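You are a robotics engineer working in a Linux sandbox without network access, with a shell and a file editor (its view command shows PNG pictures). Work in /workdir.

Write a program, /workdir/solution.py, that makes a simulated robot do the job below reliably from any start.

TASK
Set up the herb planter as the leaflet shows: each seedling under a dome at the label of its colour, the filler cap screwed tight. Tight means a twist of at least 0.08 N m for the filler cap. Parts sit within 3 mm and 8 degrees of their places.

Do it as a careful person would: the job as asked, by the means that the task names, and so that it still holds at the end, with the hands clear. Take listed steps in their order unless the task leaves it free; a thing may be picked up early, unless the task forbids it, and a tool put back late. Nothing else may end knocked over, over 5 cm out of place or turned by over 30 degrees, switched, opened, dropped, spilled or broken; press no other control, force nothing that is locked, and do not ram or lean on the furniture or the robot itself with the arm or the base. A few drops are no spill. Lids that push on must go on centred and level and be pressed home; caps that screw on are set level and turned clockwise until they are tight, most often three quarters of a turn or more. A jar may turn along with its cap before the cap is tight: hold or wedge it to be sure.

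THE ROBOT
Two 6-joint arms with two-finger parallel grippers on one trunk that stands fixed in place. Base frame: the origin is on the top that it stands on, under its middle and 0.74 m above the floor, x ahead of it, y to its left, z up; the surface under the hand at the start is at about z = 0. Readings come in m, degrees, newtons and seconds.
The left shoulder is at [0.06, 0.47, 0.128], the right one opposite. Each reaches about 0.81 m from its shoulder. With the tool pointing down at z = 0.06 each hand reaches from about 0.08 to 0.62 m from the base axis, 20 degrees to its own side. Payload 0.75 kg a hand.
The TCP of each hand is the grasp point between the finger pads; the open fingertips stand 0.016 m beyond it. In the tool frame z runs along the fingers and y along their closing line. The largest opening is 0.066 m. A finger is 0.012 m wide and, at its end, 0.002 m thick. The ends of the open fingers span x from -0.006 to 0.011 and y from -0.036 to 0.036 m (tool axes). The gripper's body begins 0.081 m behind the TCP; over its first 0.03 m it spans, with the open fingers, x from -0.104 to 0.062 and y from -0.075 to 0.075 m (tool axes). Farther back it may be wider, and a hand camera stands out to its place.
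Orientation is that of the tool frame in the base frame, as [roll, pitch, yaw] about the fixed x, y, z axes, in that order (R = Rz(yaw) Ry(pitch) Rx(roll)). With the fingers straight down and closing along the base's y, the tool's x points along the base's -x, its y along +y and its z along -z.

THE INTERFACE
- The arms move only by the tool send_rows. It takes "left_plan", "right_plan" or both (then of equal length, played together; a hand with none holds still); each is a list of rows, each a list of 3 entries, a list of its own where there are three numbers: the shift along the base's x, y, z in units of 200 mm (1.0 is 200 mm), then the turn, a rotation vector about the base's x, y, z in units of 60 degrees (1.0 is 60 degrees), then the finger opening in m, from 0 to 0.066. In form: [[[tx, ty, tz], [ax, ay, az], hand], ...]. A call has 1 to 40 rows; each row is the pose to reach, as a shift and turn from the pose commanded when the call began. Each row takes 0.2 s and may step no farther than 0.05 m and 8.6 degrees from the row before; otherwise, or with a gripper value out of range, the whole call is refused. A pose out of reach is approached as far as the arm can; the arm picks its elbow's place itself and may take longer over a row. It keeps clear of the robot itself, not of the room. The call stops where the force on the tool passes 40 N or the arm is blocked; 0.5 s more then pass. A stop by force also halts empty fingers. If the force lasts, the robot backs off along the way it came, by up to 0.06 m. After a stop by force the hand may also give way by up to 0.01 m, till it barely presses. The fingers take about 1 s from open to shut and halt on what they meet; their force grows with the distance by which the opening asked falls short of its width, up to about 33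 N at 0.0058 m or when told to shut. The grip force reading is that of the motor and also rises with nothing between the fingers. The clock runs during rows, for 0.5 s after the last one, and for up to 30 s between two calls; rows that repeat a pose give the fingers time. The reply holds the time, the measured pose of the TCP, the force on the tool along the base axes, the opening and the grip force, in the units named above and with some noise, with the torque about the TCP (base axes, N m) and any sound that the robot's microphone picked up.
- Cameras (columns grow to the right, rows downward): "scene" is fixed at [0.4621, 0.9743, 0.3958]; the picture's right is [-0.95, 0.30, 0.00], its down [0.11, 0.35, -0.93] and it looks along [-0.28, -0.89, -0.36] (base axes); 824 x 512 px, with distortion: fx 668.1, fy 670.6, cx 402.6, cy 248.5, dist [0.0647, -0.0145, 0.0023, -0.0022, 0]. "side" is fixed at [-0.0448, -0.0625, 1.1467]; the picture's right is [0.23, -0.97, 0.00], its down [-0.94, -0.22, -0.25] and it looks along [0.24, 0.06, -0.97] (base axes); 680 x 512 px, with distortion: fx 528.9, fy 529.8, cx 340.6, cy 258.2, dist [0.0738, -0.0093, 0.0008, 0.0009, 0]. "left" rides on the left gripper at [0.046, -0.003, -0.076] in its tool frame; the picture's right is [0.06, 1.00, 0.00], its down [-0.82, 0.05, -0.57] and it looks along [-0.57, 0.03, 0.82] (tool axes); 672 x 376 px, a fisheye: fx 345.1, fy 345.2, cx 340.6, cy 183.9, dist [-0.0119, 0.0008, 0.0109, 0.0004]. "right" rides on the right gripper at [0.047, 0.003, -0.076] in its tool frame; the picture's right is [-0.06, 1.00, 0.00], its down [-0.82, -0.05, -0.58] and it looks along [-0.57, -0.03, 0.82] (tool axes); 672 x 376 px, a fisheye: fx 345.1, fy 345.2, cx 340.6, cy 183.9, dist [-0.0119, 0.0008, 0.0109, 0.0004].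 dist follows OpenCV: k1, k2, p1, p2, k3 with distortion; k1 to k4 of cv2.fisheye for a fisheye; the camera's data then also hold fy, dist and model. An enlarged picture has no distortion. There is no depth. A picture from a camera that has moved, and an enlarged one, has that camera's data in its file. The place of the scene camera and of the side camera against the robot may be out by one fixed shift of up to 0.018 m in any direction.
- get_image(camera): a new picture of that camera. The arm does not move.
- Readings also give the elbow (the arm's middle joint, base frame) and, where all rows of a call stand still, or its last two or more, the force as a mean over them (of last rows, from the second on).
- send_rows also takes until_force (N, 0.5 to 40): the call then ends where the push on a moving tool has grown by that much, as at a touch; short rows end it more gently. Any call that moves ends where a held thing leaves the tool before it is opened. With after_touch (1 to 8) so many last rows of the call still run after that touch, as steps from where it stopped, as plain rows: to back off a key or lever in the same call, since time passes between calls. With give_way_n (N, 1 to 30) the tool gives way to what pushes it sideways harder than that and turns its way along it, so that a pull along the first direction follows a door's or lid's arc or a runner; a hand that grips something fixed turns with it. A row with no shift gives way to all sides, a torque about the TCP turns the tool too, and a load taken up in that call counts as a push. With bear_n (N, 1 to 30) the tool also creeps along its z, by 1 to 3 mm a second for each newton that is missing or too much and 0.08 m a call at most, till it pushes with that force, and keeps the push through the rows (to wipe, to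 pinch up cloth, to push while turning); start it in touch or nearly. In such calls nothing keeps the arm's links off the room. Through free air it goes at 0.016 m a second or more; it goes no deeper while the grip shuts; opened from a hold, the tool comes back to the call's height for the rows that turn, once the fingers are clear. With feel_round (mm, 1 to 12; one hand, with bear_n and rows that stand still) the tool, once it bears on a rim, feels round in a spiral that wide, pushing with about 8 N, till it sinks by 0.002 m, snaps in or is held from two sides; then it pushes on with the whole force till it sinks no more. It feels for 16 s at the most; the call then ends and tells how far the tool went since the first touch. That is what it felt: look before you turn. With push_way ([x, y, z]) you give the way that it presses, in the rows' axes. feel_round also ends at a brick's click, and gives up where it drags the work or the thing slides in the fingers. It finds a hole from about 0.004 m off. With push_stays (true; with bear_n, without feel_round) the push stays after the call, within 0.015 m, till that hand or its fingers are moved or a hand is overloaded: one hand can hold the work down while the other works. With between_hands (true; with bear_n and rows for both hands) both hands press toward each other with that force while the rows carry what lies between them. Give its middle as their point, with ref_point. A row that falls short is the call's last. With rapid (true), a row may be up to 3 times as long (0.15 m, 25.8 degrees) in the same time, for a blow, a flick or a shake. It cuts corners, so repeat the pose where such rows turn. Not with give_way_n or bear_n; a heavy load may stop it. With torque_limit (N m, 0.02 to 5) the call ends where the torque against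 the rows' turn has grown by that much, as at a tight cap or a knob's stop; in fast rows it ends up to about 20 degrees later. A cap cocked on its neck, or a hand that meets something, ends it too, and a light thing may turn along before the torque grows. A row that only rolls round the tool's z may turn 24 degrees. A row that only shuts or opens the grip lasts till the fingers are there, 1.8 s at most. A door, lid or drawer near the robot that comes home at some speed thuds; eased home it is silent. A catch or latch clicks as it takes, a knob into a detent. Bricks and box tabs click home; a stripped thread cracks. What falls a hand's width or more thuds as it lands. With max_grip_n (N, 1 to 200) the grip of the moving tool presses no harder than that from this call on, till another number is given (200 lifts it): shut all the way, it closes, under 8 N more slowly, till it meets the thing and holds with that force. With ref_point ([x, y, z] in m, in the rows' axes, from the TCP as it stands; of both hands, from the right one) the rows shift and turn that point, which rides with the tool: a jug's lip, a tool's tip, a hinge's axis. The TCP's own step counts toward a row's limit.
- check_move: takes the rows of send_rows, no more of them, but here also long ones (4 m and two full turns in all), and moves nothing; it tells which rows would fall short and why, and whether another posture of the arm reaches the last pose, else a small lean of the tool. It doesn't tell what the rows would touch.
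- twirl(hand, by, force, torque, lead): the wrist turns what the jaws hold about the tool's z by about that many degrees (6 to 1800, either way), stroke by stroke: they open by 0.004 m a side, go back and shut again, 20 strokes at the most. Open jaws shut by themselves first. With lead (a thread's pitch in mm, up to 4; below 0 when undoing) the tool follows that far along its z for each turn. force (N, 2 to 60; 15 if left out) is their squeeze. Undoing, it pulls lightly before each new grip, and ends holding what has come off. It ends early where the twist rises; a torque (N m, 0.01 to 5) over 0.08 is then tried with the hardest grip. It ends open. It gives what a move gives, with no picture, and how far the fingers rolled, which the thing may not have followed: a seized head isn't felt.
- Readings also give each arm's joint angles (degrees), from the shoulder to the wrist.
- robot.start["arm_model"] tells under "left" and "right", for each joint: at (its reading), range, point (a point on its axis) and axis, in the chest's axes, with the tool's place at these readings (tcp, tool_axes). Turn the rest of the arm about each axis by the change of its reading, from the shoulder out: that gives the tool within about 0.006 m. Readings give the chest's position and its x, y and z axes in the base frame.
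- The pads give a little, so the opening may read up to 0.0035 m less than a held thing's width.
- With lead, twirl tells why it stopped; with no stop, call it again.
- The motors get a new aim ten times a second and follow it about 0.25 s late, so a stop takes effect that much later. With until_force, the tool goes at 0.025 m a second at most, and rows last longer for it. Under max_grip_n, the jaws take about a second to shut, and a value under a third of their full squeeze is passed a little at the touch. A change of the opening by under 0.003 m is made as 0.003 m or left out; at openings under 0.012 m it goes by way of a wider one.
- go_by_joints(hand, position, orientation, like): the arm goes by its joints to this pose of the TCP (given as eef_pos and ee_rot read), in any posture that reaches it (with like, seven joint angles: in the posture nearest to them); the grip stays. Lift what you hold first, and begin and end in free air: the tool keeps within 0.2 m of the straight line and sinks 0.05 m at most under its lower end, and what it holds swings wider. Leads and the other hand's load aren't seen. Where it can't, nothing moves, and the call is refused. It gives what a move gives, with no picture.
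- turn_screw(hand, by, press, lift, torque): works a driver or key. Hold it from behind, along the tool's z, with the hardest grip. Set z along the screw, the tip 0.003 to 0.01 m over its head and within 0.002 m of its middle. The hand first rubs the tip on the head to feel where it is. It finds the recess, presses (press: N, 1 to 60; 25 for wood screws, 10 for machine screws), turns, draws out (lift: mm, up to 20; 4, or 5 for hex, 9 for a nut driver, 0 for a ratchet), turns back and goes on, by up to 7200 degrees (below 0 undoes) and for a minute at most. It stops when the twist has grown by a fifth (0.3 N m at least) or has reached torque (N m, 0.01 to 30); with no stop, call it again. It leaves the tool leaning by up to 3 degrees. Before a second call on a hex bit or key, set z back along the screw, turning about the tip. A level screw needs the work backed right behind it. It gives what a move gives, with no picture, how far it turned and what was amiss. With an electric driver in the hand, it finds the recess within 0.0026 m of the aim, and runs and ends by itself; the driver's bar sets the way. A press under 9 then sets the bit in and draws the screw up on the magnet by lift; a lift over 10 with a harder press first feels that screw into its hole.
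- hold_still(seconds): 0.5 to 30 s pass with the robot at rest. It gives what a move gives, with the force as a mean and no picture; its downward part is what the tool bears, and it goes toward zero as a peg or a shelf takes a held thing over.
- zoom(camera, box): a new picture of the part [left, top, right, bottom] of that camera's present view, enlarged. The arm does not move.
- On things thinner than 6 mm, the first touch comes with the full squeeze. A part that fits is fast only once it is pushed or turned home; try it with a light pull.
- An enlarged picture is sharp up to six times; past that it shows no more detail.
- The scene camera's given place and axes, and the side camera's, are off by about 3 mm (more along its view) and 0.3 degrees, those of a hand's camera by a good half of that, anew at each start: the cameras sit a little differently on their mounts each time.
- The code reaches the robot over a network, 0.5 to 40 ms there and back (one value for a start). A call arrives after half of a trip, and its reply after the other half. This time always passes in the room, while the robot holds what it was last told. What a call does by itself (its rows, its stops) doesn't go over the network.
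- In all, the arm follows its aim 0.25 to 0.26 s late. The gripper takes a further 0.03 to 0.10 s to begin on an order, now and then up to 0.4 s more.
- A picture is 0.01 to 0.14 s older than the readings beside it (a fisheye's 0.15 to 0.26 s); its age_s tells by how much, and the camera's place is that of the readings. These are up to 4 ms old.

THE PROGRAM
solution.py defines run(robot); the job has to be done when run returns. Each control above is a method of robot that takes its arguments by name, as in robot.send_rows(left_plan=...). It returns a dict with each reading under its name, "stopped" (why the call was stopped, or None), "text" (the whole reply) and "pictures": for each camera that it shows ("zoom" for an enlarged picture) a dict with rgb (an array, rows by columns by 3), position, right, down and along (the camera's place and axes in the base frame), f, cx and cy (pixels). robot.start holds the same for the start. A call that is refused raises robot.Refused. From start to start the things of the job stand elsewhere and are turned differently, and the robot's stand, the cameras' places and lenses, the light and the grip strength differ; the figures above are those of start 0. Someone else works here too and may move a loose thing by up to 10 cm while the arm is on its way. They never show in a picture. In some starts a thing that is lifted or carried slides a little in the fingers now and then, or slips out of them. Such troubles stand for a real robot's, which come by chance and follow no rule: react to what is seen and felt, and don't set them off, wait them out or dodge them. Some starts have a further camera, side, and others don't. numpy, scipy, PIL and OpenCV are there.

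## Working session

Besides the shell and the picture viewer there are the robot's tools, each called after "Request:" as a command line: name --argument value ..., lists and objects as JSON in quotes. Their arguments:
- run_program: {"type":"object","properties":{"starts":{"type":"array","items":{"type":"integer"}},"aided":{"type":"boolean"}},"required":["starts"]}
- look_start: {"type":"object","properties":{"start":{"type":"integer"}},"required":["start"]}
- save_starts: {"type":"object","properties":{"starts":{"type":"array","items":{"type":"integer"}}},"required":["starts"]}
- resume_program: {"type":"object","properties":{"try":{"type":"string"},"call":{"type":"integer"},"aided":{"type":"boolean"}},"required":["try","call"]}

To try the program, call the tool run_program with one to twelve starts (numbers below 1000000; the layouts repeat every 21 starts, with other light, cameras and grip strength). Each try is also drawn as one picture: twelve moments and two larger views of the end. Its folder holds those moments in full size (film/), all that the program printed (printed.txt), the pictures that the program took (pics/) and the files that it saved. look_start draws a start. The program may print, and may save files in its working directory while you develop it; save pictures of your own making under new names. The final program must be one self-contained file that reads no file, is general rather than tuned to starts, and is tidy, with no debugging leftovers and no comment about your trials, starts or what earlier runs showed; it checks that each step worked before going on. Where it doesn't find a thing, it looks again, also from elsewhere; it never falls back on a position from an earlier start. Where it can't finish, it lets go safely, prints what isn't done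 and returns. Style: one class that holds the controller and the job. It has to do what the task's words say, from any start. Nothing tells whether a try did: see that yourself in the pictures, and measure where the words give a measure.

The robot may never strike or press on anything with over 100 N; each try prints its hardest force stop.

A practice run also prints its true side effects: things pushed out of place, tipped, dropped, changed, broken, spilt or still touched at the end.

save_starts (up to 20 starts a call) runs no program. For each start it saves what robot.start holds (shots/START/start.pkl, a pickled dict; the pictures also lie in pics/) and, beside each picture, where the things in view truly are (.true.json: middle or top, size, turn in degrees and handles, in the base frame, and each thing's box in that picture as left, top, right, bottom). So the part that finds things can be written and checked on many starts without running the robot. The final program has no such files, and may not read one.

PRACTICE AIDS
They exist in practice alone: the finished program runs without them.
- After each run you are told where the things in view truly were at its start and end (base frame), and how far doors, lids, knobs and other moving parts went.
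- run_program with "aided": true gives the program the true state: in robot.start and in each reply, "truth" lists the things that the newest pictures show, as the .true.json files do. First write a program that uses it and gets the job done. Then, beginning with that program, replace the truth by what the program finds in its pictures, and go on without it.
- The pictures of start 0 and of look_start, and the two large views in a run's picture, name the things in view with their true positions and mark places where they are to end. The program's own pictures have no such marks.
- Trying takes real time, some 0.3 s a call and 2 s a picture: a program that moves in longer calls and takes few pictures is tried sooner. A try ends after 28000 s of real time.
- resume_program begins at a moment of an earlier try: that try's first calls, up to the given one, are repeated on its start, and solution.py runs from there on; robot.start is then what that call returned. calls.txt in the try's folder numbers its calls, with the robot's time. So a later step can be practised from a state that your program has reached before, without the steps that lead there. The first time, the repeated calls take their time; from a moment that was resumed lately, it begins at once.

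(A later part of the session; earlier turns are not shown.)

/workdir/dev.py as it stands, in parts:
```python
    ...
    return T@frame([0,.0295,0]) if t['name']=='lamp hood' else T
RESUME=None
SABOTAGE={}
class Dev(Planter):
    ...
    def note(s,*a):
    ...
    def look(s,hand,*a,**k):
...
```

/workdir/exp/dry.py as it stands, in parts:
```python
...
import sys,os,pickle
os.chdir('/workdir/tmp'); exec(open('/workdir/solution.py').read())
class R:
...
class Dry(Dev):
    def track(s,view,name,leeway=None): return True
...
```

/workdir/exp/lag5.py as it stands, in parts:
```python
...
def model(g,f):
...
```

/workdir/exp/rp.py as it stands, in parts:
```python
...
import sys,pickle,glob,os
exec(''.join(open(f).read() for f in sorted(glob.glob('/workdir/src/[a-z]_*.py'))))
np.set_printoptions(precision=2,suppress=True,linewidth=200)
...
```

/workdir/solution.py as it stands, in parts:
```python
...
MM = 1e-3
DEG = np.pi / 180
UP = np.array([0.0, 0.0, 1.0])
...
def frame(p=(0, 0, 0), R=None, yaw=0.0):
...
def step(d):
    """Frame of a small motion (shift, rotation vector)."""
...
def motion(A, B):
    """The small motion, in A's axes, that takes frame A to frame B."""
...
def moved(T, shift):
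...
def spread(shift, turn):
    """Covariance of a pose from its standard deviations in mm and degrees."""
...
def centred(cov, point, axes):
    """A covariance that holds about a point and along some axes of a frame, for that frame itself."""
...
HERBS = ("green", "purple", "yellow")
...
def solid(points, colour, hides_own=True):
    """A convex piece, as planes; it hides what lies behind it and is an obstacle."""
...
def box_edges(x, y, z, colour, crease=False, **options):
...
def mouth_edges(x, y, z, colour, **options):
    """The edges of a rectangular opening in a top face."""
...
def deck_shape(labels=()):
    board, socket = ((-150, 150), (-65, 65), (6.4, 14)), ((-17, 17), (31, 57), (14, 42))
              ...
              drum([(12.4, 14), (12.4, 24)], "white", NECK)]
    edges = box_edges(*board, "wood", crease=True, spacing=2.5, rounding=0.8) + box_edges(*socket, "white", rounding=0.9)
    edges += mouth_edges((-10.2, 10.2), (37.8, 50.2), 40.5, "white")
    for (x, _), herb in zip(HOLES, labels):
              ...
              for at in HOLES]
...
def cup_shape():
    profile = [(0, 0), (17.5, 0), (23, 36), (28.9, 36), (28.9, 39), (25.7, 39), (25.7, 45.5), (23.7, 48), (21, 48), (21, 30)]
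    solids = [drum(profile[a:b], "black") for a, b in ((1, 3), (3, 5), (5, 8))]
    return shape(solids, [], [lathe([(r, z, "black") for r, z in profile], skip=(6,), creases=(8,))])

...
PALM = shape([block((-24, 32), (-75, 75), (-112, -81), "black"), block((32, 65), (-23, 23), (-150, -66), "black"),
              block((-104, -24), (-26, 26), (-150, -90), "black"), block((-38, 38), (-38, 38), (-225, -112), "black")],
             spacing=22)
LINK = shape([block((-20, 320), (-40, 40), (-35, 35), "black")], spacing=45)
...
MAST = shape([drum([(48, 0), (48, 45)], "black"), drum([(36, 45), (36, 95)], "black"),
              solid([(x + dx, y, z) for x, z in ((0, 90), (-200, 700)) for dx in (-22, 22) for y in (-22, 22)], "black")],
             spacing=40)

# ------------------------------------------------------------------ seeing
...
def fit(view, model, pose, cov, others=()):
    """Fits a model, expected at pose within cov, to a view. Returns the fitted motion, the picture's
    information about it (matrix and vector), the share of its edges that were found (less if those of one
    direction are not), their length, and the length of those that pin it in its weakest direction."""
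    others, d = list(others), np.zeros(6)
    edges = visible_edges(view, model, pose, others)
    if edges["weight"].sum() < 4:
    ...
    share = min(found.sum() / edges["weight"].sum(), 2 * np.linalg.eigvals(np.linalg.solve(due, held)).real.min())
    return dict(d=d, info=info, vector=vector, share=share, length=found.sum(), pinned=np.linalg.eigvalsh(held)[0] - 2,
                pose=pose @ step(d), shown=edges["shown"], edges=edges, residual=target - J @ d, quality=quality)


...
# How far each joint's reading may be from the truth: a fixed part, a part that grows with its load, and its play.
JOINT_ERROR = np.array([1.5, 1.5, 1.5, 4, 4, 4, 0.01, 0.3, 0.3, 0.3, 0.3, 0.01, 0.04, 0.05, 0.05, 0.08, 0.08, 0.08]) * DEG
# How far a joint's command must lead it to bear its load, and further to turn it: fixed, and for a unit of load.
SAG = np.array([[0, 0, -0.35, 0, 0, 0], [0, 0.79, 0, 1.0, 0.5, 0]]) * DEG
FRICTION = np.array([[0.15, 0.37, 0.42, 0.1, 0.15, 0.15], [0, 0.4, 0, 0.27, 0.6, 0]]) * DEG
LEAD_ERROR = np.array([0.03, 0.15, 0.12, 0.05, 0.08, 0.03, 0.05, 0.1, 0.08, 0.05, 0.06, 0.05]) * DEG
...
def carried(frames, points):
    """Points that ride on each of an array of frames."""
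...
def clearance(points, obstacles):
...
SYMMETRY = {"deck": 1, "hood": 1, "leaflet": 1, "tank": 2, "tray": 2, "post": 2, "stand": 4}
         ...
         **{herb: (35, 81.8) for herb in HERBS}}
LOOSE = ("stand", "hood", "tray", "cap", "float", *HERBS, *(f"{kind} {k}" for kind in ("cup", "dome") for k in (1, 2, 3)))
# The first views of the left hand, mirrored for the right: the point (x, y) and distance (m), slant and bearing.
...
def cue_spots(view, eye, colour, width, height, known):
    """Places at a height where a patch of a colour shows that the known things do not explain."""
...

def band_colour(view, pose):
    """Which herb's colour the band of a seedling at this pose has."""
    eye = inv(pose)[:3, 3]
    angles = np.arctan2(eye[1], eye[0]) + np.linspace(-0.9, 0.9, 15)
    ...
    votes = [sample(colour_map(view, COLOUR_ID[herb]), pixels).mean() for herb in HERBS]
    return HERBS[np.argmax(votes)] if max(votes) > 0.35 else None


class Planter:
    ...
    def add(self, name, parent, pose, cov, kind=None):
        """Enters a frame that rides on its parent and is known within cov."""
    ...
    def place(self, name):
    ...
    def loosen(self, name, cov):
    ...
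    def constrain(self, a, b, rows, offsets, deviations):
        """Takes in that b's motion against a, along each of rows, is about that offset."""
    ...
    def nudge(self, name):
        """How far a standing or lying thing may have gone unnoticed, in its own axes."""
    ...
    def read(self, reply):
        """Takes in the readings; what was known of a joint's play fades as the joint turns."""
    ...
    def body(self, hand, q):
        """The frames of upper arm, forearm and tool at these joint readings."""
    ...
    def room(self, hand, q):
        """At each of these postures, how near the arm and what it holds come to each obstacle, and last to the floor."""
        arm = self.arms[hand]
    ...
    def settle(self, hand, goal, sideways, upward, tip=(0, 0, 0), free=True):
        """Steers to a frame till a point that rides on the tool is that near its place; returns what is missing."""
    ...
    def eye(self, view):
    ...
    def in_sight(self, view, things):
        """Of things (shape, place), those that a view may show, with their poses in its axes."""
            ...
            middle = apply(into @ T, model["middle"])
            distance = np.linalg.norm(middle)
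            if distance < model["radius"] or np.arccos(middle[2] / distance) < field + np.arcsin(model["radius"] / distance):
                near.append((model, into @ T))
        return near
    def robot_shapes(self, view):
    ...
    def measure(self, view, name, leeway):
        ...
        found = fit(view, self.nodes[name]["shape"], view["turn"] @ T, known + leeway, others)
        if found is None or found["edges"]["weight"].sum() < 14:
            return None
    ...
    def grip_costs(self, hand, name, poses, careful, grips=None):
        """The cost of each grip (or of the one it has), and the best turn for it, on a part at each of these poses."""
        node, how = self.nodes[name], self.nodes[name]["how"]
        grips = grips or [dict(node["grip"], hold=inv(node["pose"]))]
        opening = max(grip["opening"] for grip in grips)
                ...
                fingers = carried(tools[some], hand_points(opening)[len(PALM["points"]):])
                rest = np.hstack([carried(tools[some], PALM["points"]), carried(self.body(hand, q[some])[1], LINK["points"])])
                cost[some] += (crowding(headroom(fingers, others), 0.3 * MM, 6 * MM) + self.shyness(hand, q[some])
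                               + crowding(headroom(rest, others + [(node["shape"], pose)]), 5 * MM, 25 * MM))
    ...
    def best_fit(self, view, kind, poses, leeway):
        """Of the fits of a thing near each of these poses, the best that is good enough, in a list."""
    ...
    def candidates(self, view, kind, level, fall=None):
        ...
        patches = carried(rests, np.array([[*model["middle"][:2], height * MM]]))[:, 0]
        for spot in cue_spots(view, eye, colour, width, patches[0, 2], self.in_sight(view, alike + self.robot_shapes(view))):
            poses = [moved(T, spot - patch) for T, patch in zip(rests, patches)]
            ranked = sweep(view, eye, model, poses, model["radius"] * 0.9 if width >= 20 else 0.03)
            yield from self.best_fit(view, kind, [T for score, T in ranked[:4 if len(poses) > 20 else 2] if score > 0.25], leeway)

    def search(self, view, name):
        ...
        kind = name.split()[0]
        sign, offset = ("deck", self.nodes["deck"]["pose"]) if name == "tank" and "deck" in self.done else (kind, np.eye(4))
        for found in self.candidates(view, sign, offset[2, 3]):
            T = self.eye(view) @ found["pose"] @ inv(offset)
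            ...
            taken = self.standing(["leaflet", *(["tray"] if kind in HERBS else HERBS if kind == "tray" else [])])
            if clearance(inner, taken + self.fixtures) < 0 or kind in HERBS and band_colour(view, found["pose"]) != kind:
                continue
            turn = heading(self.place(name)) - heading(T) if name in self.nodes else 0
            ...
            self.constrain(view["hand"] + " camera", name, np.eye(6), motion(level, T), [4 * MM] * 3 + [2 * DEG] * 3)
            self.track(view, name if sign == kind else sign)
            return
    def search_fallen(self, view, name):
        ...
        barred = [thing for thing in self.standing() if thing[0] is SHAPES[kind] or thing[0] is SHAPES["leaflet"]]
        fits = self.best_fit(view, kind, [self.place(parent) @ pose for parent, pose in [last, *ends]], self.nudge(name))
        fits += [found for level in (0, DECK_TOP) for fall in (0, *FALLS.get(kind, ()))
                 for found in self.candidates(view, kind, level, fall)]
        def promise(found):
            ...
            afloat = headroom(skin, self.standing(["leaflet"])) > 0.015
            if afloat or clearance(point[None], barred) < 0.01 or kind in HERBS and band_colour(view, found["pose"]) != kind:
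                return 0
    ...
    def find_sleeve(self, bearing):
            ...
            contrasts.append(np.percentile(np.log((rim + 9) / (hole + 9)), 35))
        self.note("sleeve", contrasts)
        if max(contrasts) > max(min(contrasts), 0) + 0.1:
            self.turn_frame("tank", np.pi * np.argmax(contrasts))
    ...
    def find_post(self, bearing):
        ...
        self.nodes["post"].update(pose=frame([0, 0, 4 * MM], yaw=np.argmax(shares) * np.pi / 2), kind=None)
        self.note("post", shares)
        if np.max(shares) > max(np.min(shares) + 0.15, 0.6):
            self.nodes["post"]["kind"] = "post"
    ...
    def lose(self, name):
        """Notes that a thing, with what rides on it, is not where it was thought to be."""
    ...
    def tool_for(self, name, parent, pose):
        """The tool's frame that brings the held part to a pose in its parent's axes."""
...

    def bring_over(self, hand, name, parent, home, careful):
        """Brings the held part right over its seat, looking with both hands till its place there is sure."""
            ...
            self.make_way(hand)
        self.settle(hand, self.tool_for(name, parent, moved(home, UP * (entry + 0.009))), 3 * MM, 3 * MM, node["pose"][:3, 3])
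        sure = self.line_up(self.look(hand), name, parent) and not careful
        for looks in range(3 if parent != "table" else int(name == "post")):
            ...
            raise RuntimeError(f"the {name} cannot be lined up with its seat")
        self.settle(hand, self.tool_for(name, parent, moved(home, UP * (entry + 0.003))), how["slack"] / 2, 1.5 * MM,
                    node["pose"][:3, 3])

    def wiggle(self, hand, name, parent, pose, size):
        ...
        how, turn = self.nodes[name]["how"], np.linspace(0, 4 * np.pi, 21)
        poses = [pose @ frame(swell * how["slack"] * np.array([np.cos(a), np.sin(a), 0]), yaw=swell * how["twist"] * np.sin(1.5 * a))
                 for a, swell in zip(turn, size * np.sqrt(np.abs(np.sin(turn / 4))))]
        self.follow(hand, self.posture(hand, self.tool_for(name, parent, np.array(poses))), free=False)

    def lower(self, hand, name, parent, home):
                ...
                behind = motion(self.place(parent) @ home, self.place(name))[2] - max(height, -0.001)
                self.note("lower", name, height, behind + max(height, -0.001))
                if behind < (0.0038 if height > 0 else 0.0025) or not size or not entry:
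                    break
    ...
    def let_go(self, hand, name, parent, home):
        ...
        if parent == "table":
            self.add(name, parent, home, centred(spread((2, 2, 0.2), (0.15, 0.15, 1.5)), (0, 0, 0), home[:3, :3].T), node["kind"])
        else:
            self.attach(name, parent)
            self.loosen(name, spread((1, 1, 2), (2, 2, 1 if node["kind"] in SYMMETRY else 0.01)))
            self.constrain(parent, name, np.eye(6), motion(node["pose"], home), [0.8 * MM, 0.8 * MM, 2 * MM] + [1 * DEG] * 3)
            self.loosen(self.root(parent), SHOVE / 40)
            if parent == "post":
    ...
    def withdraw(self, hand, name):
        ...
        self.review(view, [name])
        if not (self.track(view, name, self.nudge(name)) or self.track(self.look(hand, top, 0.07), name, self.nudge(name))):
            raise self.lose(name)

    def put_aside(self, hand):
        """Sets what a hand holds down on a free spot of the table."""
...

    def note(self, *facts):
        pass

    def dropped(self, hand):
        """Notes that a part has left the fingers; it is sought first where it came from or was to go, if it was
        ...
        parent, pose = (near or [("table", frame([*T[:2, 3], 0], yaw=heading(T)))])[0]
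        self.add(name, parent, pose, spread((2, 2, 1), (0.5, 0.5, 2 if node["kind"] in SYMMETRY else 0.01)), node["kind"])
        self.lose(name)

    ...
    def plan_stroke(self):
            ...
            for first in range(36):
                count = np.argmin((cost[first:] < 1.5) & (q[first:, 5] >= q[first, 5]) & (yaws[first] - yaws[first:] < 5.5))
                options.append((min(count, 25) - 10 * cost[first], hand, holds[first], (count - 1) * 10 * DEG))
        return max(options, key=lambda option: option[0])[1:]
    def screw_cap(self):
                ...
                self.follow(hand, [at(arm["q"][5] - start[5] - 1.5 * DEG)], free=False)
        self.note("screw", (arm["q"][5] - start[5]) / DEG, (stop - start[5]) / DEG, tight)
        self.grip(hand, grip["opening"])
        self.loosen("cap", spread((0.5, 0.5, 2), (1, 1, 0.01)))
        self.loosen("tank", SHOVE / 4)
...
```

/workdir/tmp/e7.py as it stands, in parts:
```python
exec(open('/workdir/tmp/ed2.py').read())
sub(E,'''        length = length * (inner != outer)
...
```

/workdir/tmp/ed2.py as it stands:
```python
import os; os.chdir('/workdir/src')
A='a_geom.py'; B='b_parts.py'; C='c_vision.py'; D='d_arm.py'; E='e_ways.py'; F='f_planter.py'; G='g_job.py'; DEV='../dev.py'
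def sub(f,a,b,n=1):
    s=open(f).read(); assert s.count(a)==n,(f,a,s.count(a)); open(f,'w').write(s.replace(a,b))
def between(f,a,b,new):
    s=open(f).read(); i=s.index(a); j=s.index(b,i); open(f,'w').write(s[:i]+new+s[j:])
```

```bash
cd /workdir && cat > tmp/e1.py <<'EOF'
exec(open('/workdir/tmp/ed2.py').read())
sub(G,'        self.note("sleeve", contrasts)\n','')
sub(G,'        self.note("post", shares)\n','')
sub(G,'                self.note("lower", name, height, behind + max(height, -0.001))\n','')
sub(G,'    def note(self, *facts):\n        pass\n\n','')
sub(G,'        self.note("screw", (arm["q"][5] - start[5]) / DEG, (stop - start[5]) / DEG, tight)\n','')
sub(C,'''    """Fits a model, expected at pose within cov, to a view. Returns the fitted motion, the picture's
    information about it (matrix and vector), the share of its edges that were found (less if those of one
    direction are not), their length, and the length of those that pin it in its weakest direction."""
    others, d = list(others), np.zeros(6)
''','''    """Fits a model, expected at pose within cov, to a view. Returns the fitted pose, the picture's information
    about it (matrix and vector), the share of its outline that shows, the length of the edges that are due, the
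    share of these that were found (less if those of one direction are not), their length, and the length of
    those that pin it in its weakest direction."""
    others = list(others)
''')
sub(C,'''    return dict(d=d, info=info, vector=vector, share=share, length=found.sum(), pinned=np.linalg.eigvalsh(held)[0] - 2,
                pose=pose @ step(d), shown=edges["shown"], edges=edges, residual=target - J @ d, quality=quality)
''','''    return dict(pose=pose @ step(d), info=info, vector=vector, shown=edges["shown"], due=edges["weight"].sum(),
                share=share, length=found.sum(), pinned=np.linalg.eigvalsh(held)[0] - 2)
''')
sub(F,'found["edges"]["weight"].sum() < 14','found["due"] < 14')
sub(B,'''    edges = box_edges(*board, "wood", crease=True, spacing=2.5, rounding=0.8) + box_edges(*socket, "white", rounding=0.9)
    edges += mouth_edges(''','''    edges = box_edges(*board, "wood", crease=True, spacing=2.5, rounding=0.8)
    edges += box_edges(*socket, "white", rounding=0.9) + mouth_edges(''')
sub(B,'''    profile = [(0, 0), (17.5, 0), (23, 36), (28.9, 36), (28.9, 39), (25.7, 39), (25.7, 45.5), (23.7, 48), (21, 48), (21, 30)]
''','''    profile = [(0, 0), (17.5, 0), (23, 36), (28.9, 36), (28.9, 39), (25.7, 39), (25.7, 45.5), (23.7, 48), (21, 48),
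               (21, 30)]
''')
sub(B,'''              solid([(x + dx, y, z) for x, z in ((0, 90), (-200, 700)) for dx in (-22, 22) for y in (-22, 22)], "black")],
             spacing=40)
''','''              solid([(x + dx, y, z) for x, z in ((0, 90), (-200, 700)) for dx in (-22, 22) for y in (-22, 22)],
                    "black")], spacing=40)
''')
sub(D,'''JOINT_ERROR = np.array([1.5, 1.5, 1.5, 4, 4, 4, 0.01, 0.3, 0.3, 0.3, 0.3, 0.01, 0.04, 0.05, 0.05, 0.08, 0.08, 0.08]) * DEG
''','''JOINT_ERROR = np.array([1.5, 1.5, 1.5, 4, 4, 4,
                        0.01, 0.3, 0.3, 0.3, 0.3, 0.01,
                        0.04, 0.05, 0.05, 0.08, 0.08, 0.08]) * DEG
''')
sub(E,'''LOOSE = ("stand", "hood", "tray", "cap", "float", *HERBS, *(f"{kind} {k}" for kind in ("cup", "dome") for k in (1, 2, 3)))''',
'''LOOSE = ("stand", "hood", "tray", "cap", "float", *HERBS, "cup 1", "cup 2", "cup 3", "dome 1", "dome 2", "dome 3")''')
sub(F,'"""At each of these postures, how near the arm and what it holds come to each obstacle, and last to the floor."""','"""At each of these postures, how near the arm and its load come to each obstacle, and last to the floor."""')
sub(F,'''            distance = np.linalg.norm(middle)
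            if distance < model["radius"] or np.arccos(middle[2] / distance) < field + np.arcsin(model["radius"] / distance):
''','''            distance, radius = np.linalg.norm(middle), model["radius"]
            if distance < radius or np.arccos(middle[2] / distance) < field + np.arcsin(radius / distance):
''')
sub(F,'''                rest = np.hstack([carried(tools[some], PALM["points"]), carried(self.body(hand, q[some])[1], LINK["points"])])
''','''                forearms = self.body(hand, q[some])[1]
                rest = np.hstack([carried(tools[some], PALM["points"]), carried(forearms, LINK["points"])])
''')
sub(G,'''        for spot in cue_spots(view, eye, colour, width, patches[0, 2], self.in_sight(view, alike + self.robot_shapes(view))):
''','''        known = self.in_sight(view, alike + self.robot_shapes(view))
        for spot in cue_spots(view, eye, colour, width, patches[0, 2], known):
''')
sub(G,'''            yield from self.best_fit(view, kind, [T for score, T in ranked[:4 if len(poses) > 20 else 2] if score > 0.25], leeway)
''','''            likely = [T for score, T in ranked[:4 if len(poses) > 20 else 2] if score > 0.25]
            yield from self.best_fit(view, kind, likely, leeway)
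''')
sub(G,'''        sign, offset = ("deck", self.nodes["deck"]["pose"]) if name == "tank" and "deck" in self.done else (kind, np.eye(4))
''','''        by_deck = name == "tank" and "deck" in self.done
        sign, offset = ("deck", self.nodes["deck"]["pose"]) if by_deck else (kind, np.eye(4))
''')
sub(G,'''            if clearance(inner, taken + self.fixtures) < 0 or kind in HERBS and band_colour(view, found["pose"]) != kind:
''','''            if clearance(inner, taken + self.fixtures) < 0 or other_herb(view, found["pose"], kind):
''')
sub(G,'name if sign == kind else sign)','sign if by_deck else name)')
sub(G,'''        fits = self.best_fit(view, kind, [self.place(parent) @ pose for parent, pose in [last, *ends]], self.nudge(name))
''','''        usual = [self.place(parent) @ pose for parent, pose in [last, *ends]]
        fits = self.best_fit(view, kind, usual, self.nudge(name))
''')
sub(G,'''clearance(point[None], barred) < 0.01 or kind in HERBS and band_colour(view, found["pose"]) != kind:''','''clearance(point[None], barred) < 0.01 or other_herb(view, found["pose"], kind):''')
sub(E,'''def band_colour(view, pose):
    """Which herb's colour the band of a seedling at this pose has."""
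''','''def other_herb(view, pose, kind):
    """Whether a thing at this pose is a seedling whose band does not show its own colour."""
    if kind not in HERBS:
        return False
''')
sub(E,'''    return HERBS[np.argmax(votes)] if max(votes) > 0.35 else None
''','''    return HERBS[np.argmax(votes)] != kind or max(votes) <= 0.35
''')
sub(G,'''        self.settle(hand, self.tool_for(name, parent, moved(home, UP * (entry + 0.009))), 3 * MM, 3 * MM, node["pose"][:3, 3])
''','''        self.hover(hand, name, parent, moved(home, UP * (entry + 0.009)), 3 * MM, 3 * MM)
''')
sub(G,'''        self.settle(hand, self.tool_for(name, parent, moved(home, UP * (entry + 0.003))), how["slack"] / 2, 1.5 * MM,
                    node["pose"][:3, 3])
''','''        self.hover(hand, name, parent, moved(home, UP * (entry + 0.003)), how["slack"] / 2, 1.5 * MM)
''')
sub(G,'''        node, how = self.nodes[name], self.nodes[name]["how"]
        entry = 0 if parent''','''        how = self.nodes[name]["how"]
        entry = 0 if parent''')
sub(G,'''    def bring_over(self''','''    def hover(self, hand, name, parent, pose, sideways, upward):
        """Holds a part with its foot that near a pose in its parent's axes."""
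        self.settle(hand, self.tool_for(name, parent, pose), sideways, upward, self.nodes[name]["pose"][:3, 3])

    def bring_over(self''')
sub(G,'''        poses = [pose @ frame(swell * how["slack"] * np.array([np.cos(a), np.sin(a), 0]), yaw=swell * how["twist"] * np.sin(1.5 * a))
''','''        poses = [pose @ frame(swell * how["slack"] * np.array([np.cos(a), np.sin(a), 0]),
                              yaw=swell * how["twist"] * np.sin(1.5 * a))
''')
sub(G,'''            self.add(name, parent, home, centred(spread((2, 2, 0.2), (0.15, 0.15, 1.5)), (0, 0, 0), home[:3, :3].T), node["kind"])
''','''            cov = centred(spread((2, 2, 0.2), (0.15, 0.15, 1.5)), (0, 0, 0), home[:3, :3].T)
            self.add(name, parent, home, cov, node["kind"])
''')
sub(G,'''            self.constrain(parent, name, np.eye(6), motion(node["pose"], home), [0.8 * MM, 0.8 * MM, 2 * MM] + [1 * DEG] * 3)
''','''            play = [0.8 * MM, 0.8 * MM, 2 * MM] + [1 * DEG] * 3
            self.constrain(parent, name, np.eye(6), motion(node["pose"], home), play)
''')
sub(G,'''        if not (self.track(view, name, self.nudge(name)) or self.track(self.look(hand, top, 0.07), name, self.nudge(name))):
            raise self.lose(name)
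''','''        if not (self.track(view, name, self.nudge(name))
                or self.track(self.look(hand, top, 0.07), name, self.nudge(name))):
            raise self.lose(name)
''')
sub(G,'''        self.add(name, parent, pose, spread((2, 2, 1), (0.5, 0.5, 2 if node["kind"] in SYMMETRY else 0.01)), node["kind"])
''','''        cov = spread((2, 2, 1), (0.5, 0.5, 2 if node["kind"] in SYMMETRY else 0.01))
        self.add(name, parent, pose, cov, node["kind"])
''')
sub(G,'''                count = np.argmin((cost[first:] < 1.5) & (q[first:, 5] >= q[first, 5]) & (yaws[first] - yaws[first:] < 5.5))
''','''                able = (cost[first:] < 1.5) & (q[first:, 5] >= q[first, 5]) & (yaws[first] - yaws[first:] < 5.5)
                count = np.argmin(able)
''')
EOF
python3 tmp/e1.py && cat > build.py <<'EOF'
import sys,glob,base64,zlib
s=''.join(open(f).read() for f in sorted(glob.glob('/workdir/src/[a-z]_*.py')))
if 'dev' in sys.argv:
    def before(a,b):
        global s
        assert s.count(a)==1,(a,s.count(a)); s=s.replace(a,b+a)
    before('        if max(contrasts) > max','        self.note("sleeve", contrasts)\n')
    before('        if np.max(shares) > max','        self.note("post", shares)\n')
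    before('                if behind < (0.0038','                self.note("lower", name, height, behind + max(height, -0.001))\n')
    before('        self.loosen("cap", spread','        self.note("screw", (arm["q"][5] - start[5]) / DEG, (stop - start[5]) / DEG, tight)\n')
    before('share=share, length=found.sum()','d=d, edges=edges, residual=target - J @ d, quality=quality, ')
    d=open('/workdir/dev.py').read()
    for a in sys.argv:
        if a.endswith('.pkl'): d=d.replace('RESUME=None','RESUME=%r'%base64.b64encode(zlib.compress(open(a,'rb').read())))
        if a.startswith('{'): d=d.replace('SABOTAGE={}','SABOTAGE='+a)
    s+=d
open('/workdir/solution.py','w').write(s); compile(s,'solution.py','exec'); print(len(s.split('\n')),'lines')
EOF
grep -n band_colour src/*.py exp/*.py dev.py | cut -c1-100; python3 build.py; awk 'length>120{print FILENAME":"FNR": "length}' solution.py; cat > exp/lint.py <<'EOF'
import ast,re,collections
s=open('/workdir/solution.py').read(); t=ast.parse(s)
words=collections.Counter(re.findall(r'\w+',s))
for n in ast.walk(t):
    if isinstance(n,ast.FunctionDef):
        if words[n.name]<2: print('unused def',n.name)
        st={x.id for x in ast.walk(n) if isinstance(x,ast.Name) and isinstance(x.ctx,ast.Store)}|{a.arg for a in n.args.args}
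        ld={x.id for x in ast.walk(n) if isinstance(x,ast.Name) and isinstance(x.ctx,ast.Load)}
        if st-ld-{'_','self'}: print(n.name,'unused',st-ld-{'_','self'})
for n in t.body:
    if isinstance(n,ast.Assign):
        for x in ast.walk(n):
            if isinstance(x,ast.Name) and isinstance(x.ctx,ast.Store) and words[x.id]<2: print('unused',x.id)
print([m.start() for m in re.finditer(r'\n\n\n\n',s)], [s[m.start():m.end()+20] for m in re.finditer(r'[^\n]\n\n?(?=def |class |# ----)',s)])
EOF
python3 exp/lint.py; python3 build.py dev && python3 exp/smoke.py && python3 exp/dry.py 3 | tail -3
```

```text
2085 lines
unused def __init__
[] ['y\n\ndef unit(v):\n    v =', 's\n\ndef project(lens, po', ')\n\n# ------------------']
2214 lines
missing ['leaflet', 'sleeve', 'post'] 36s
251 [419.85 574.17  19.65] 81.70481095033843 100.25161353905493 [([0.417, 0.578, 0.019], 82)] 5.4s
253 [419.78 573.61  19.54] 81.46900660687561 100.54068623588762 [([0.417, 0.578, 0.019], 82)] 2.9s
255 [420.85 573.6   19.96] 82.76583945857709 99.83739055235034 [([0.417, 0.578, 0.019], 82)] 4.7s
The planter is set up.
calls 411 real 27
```

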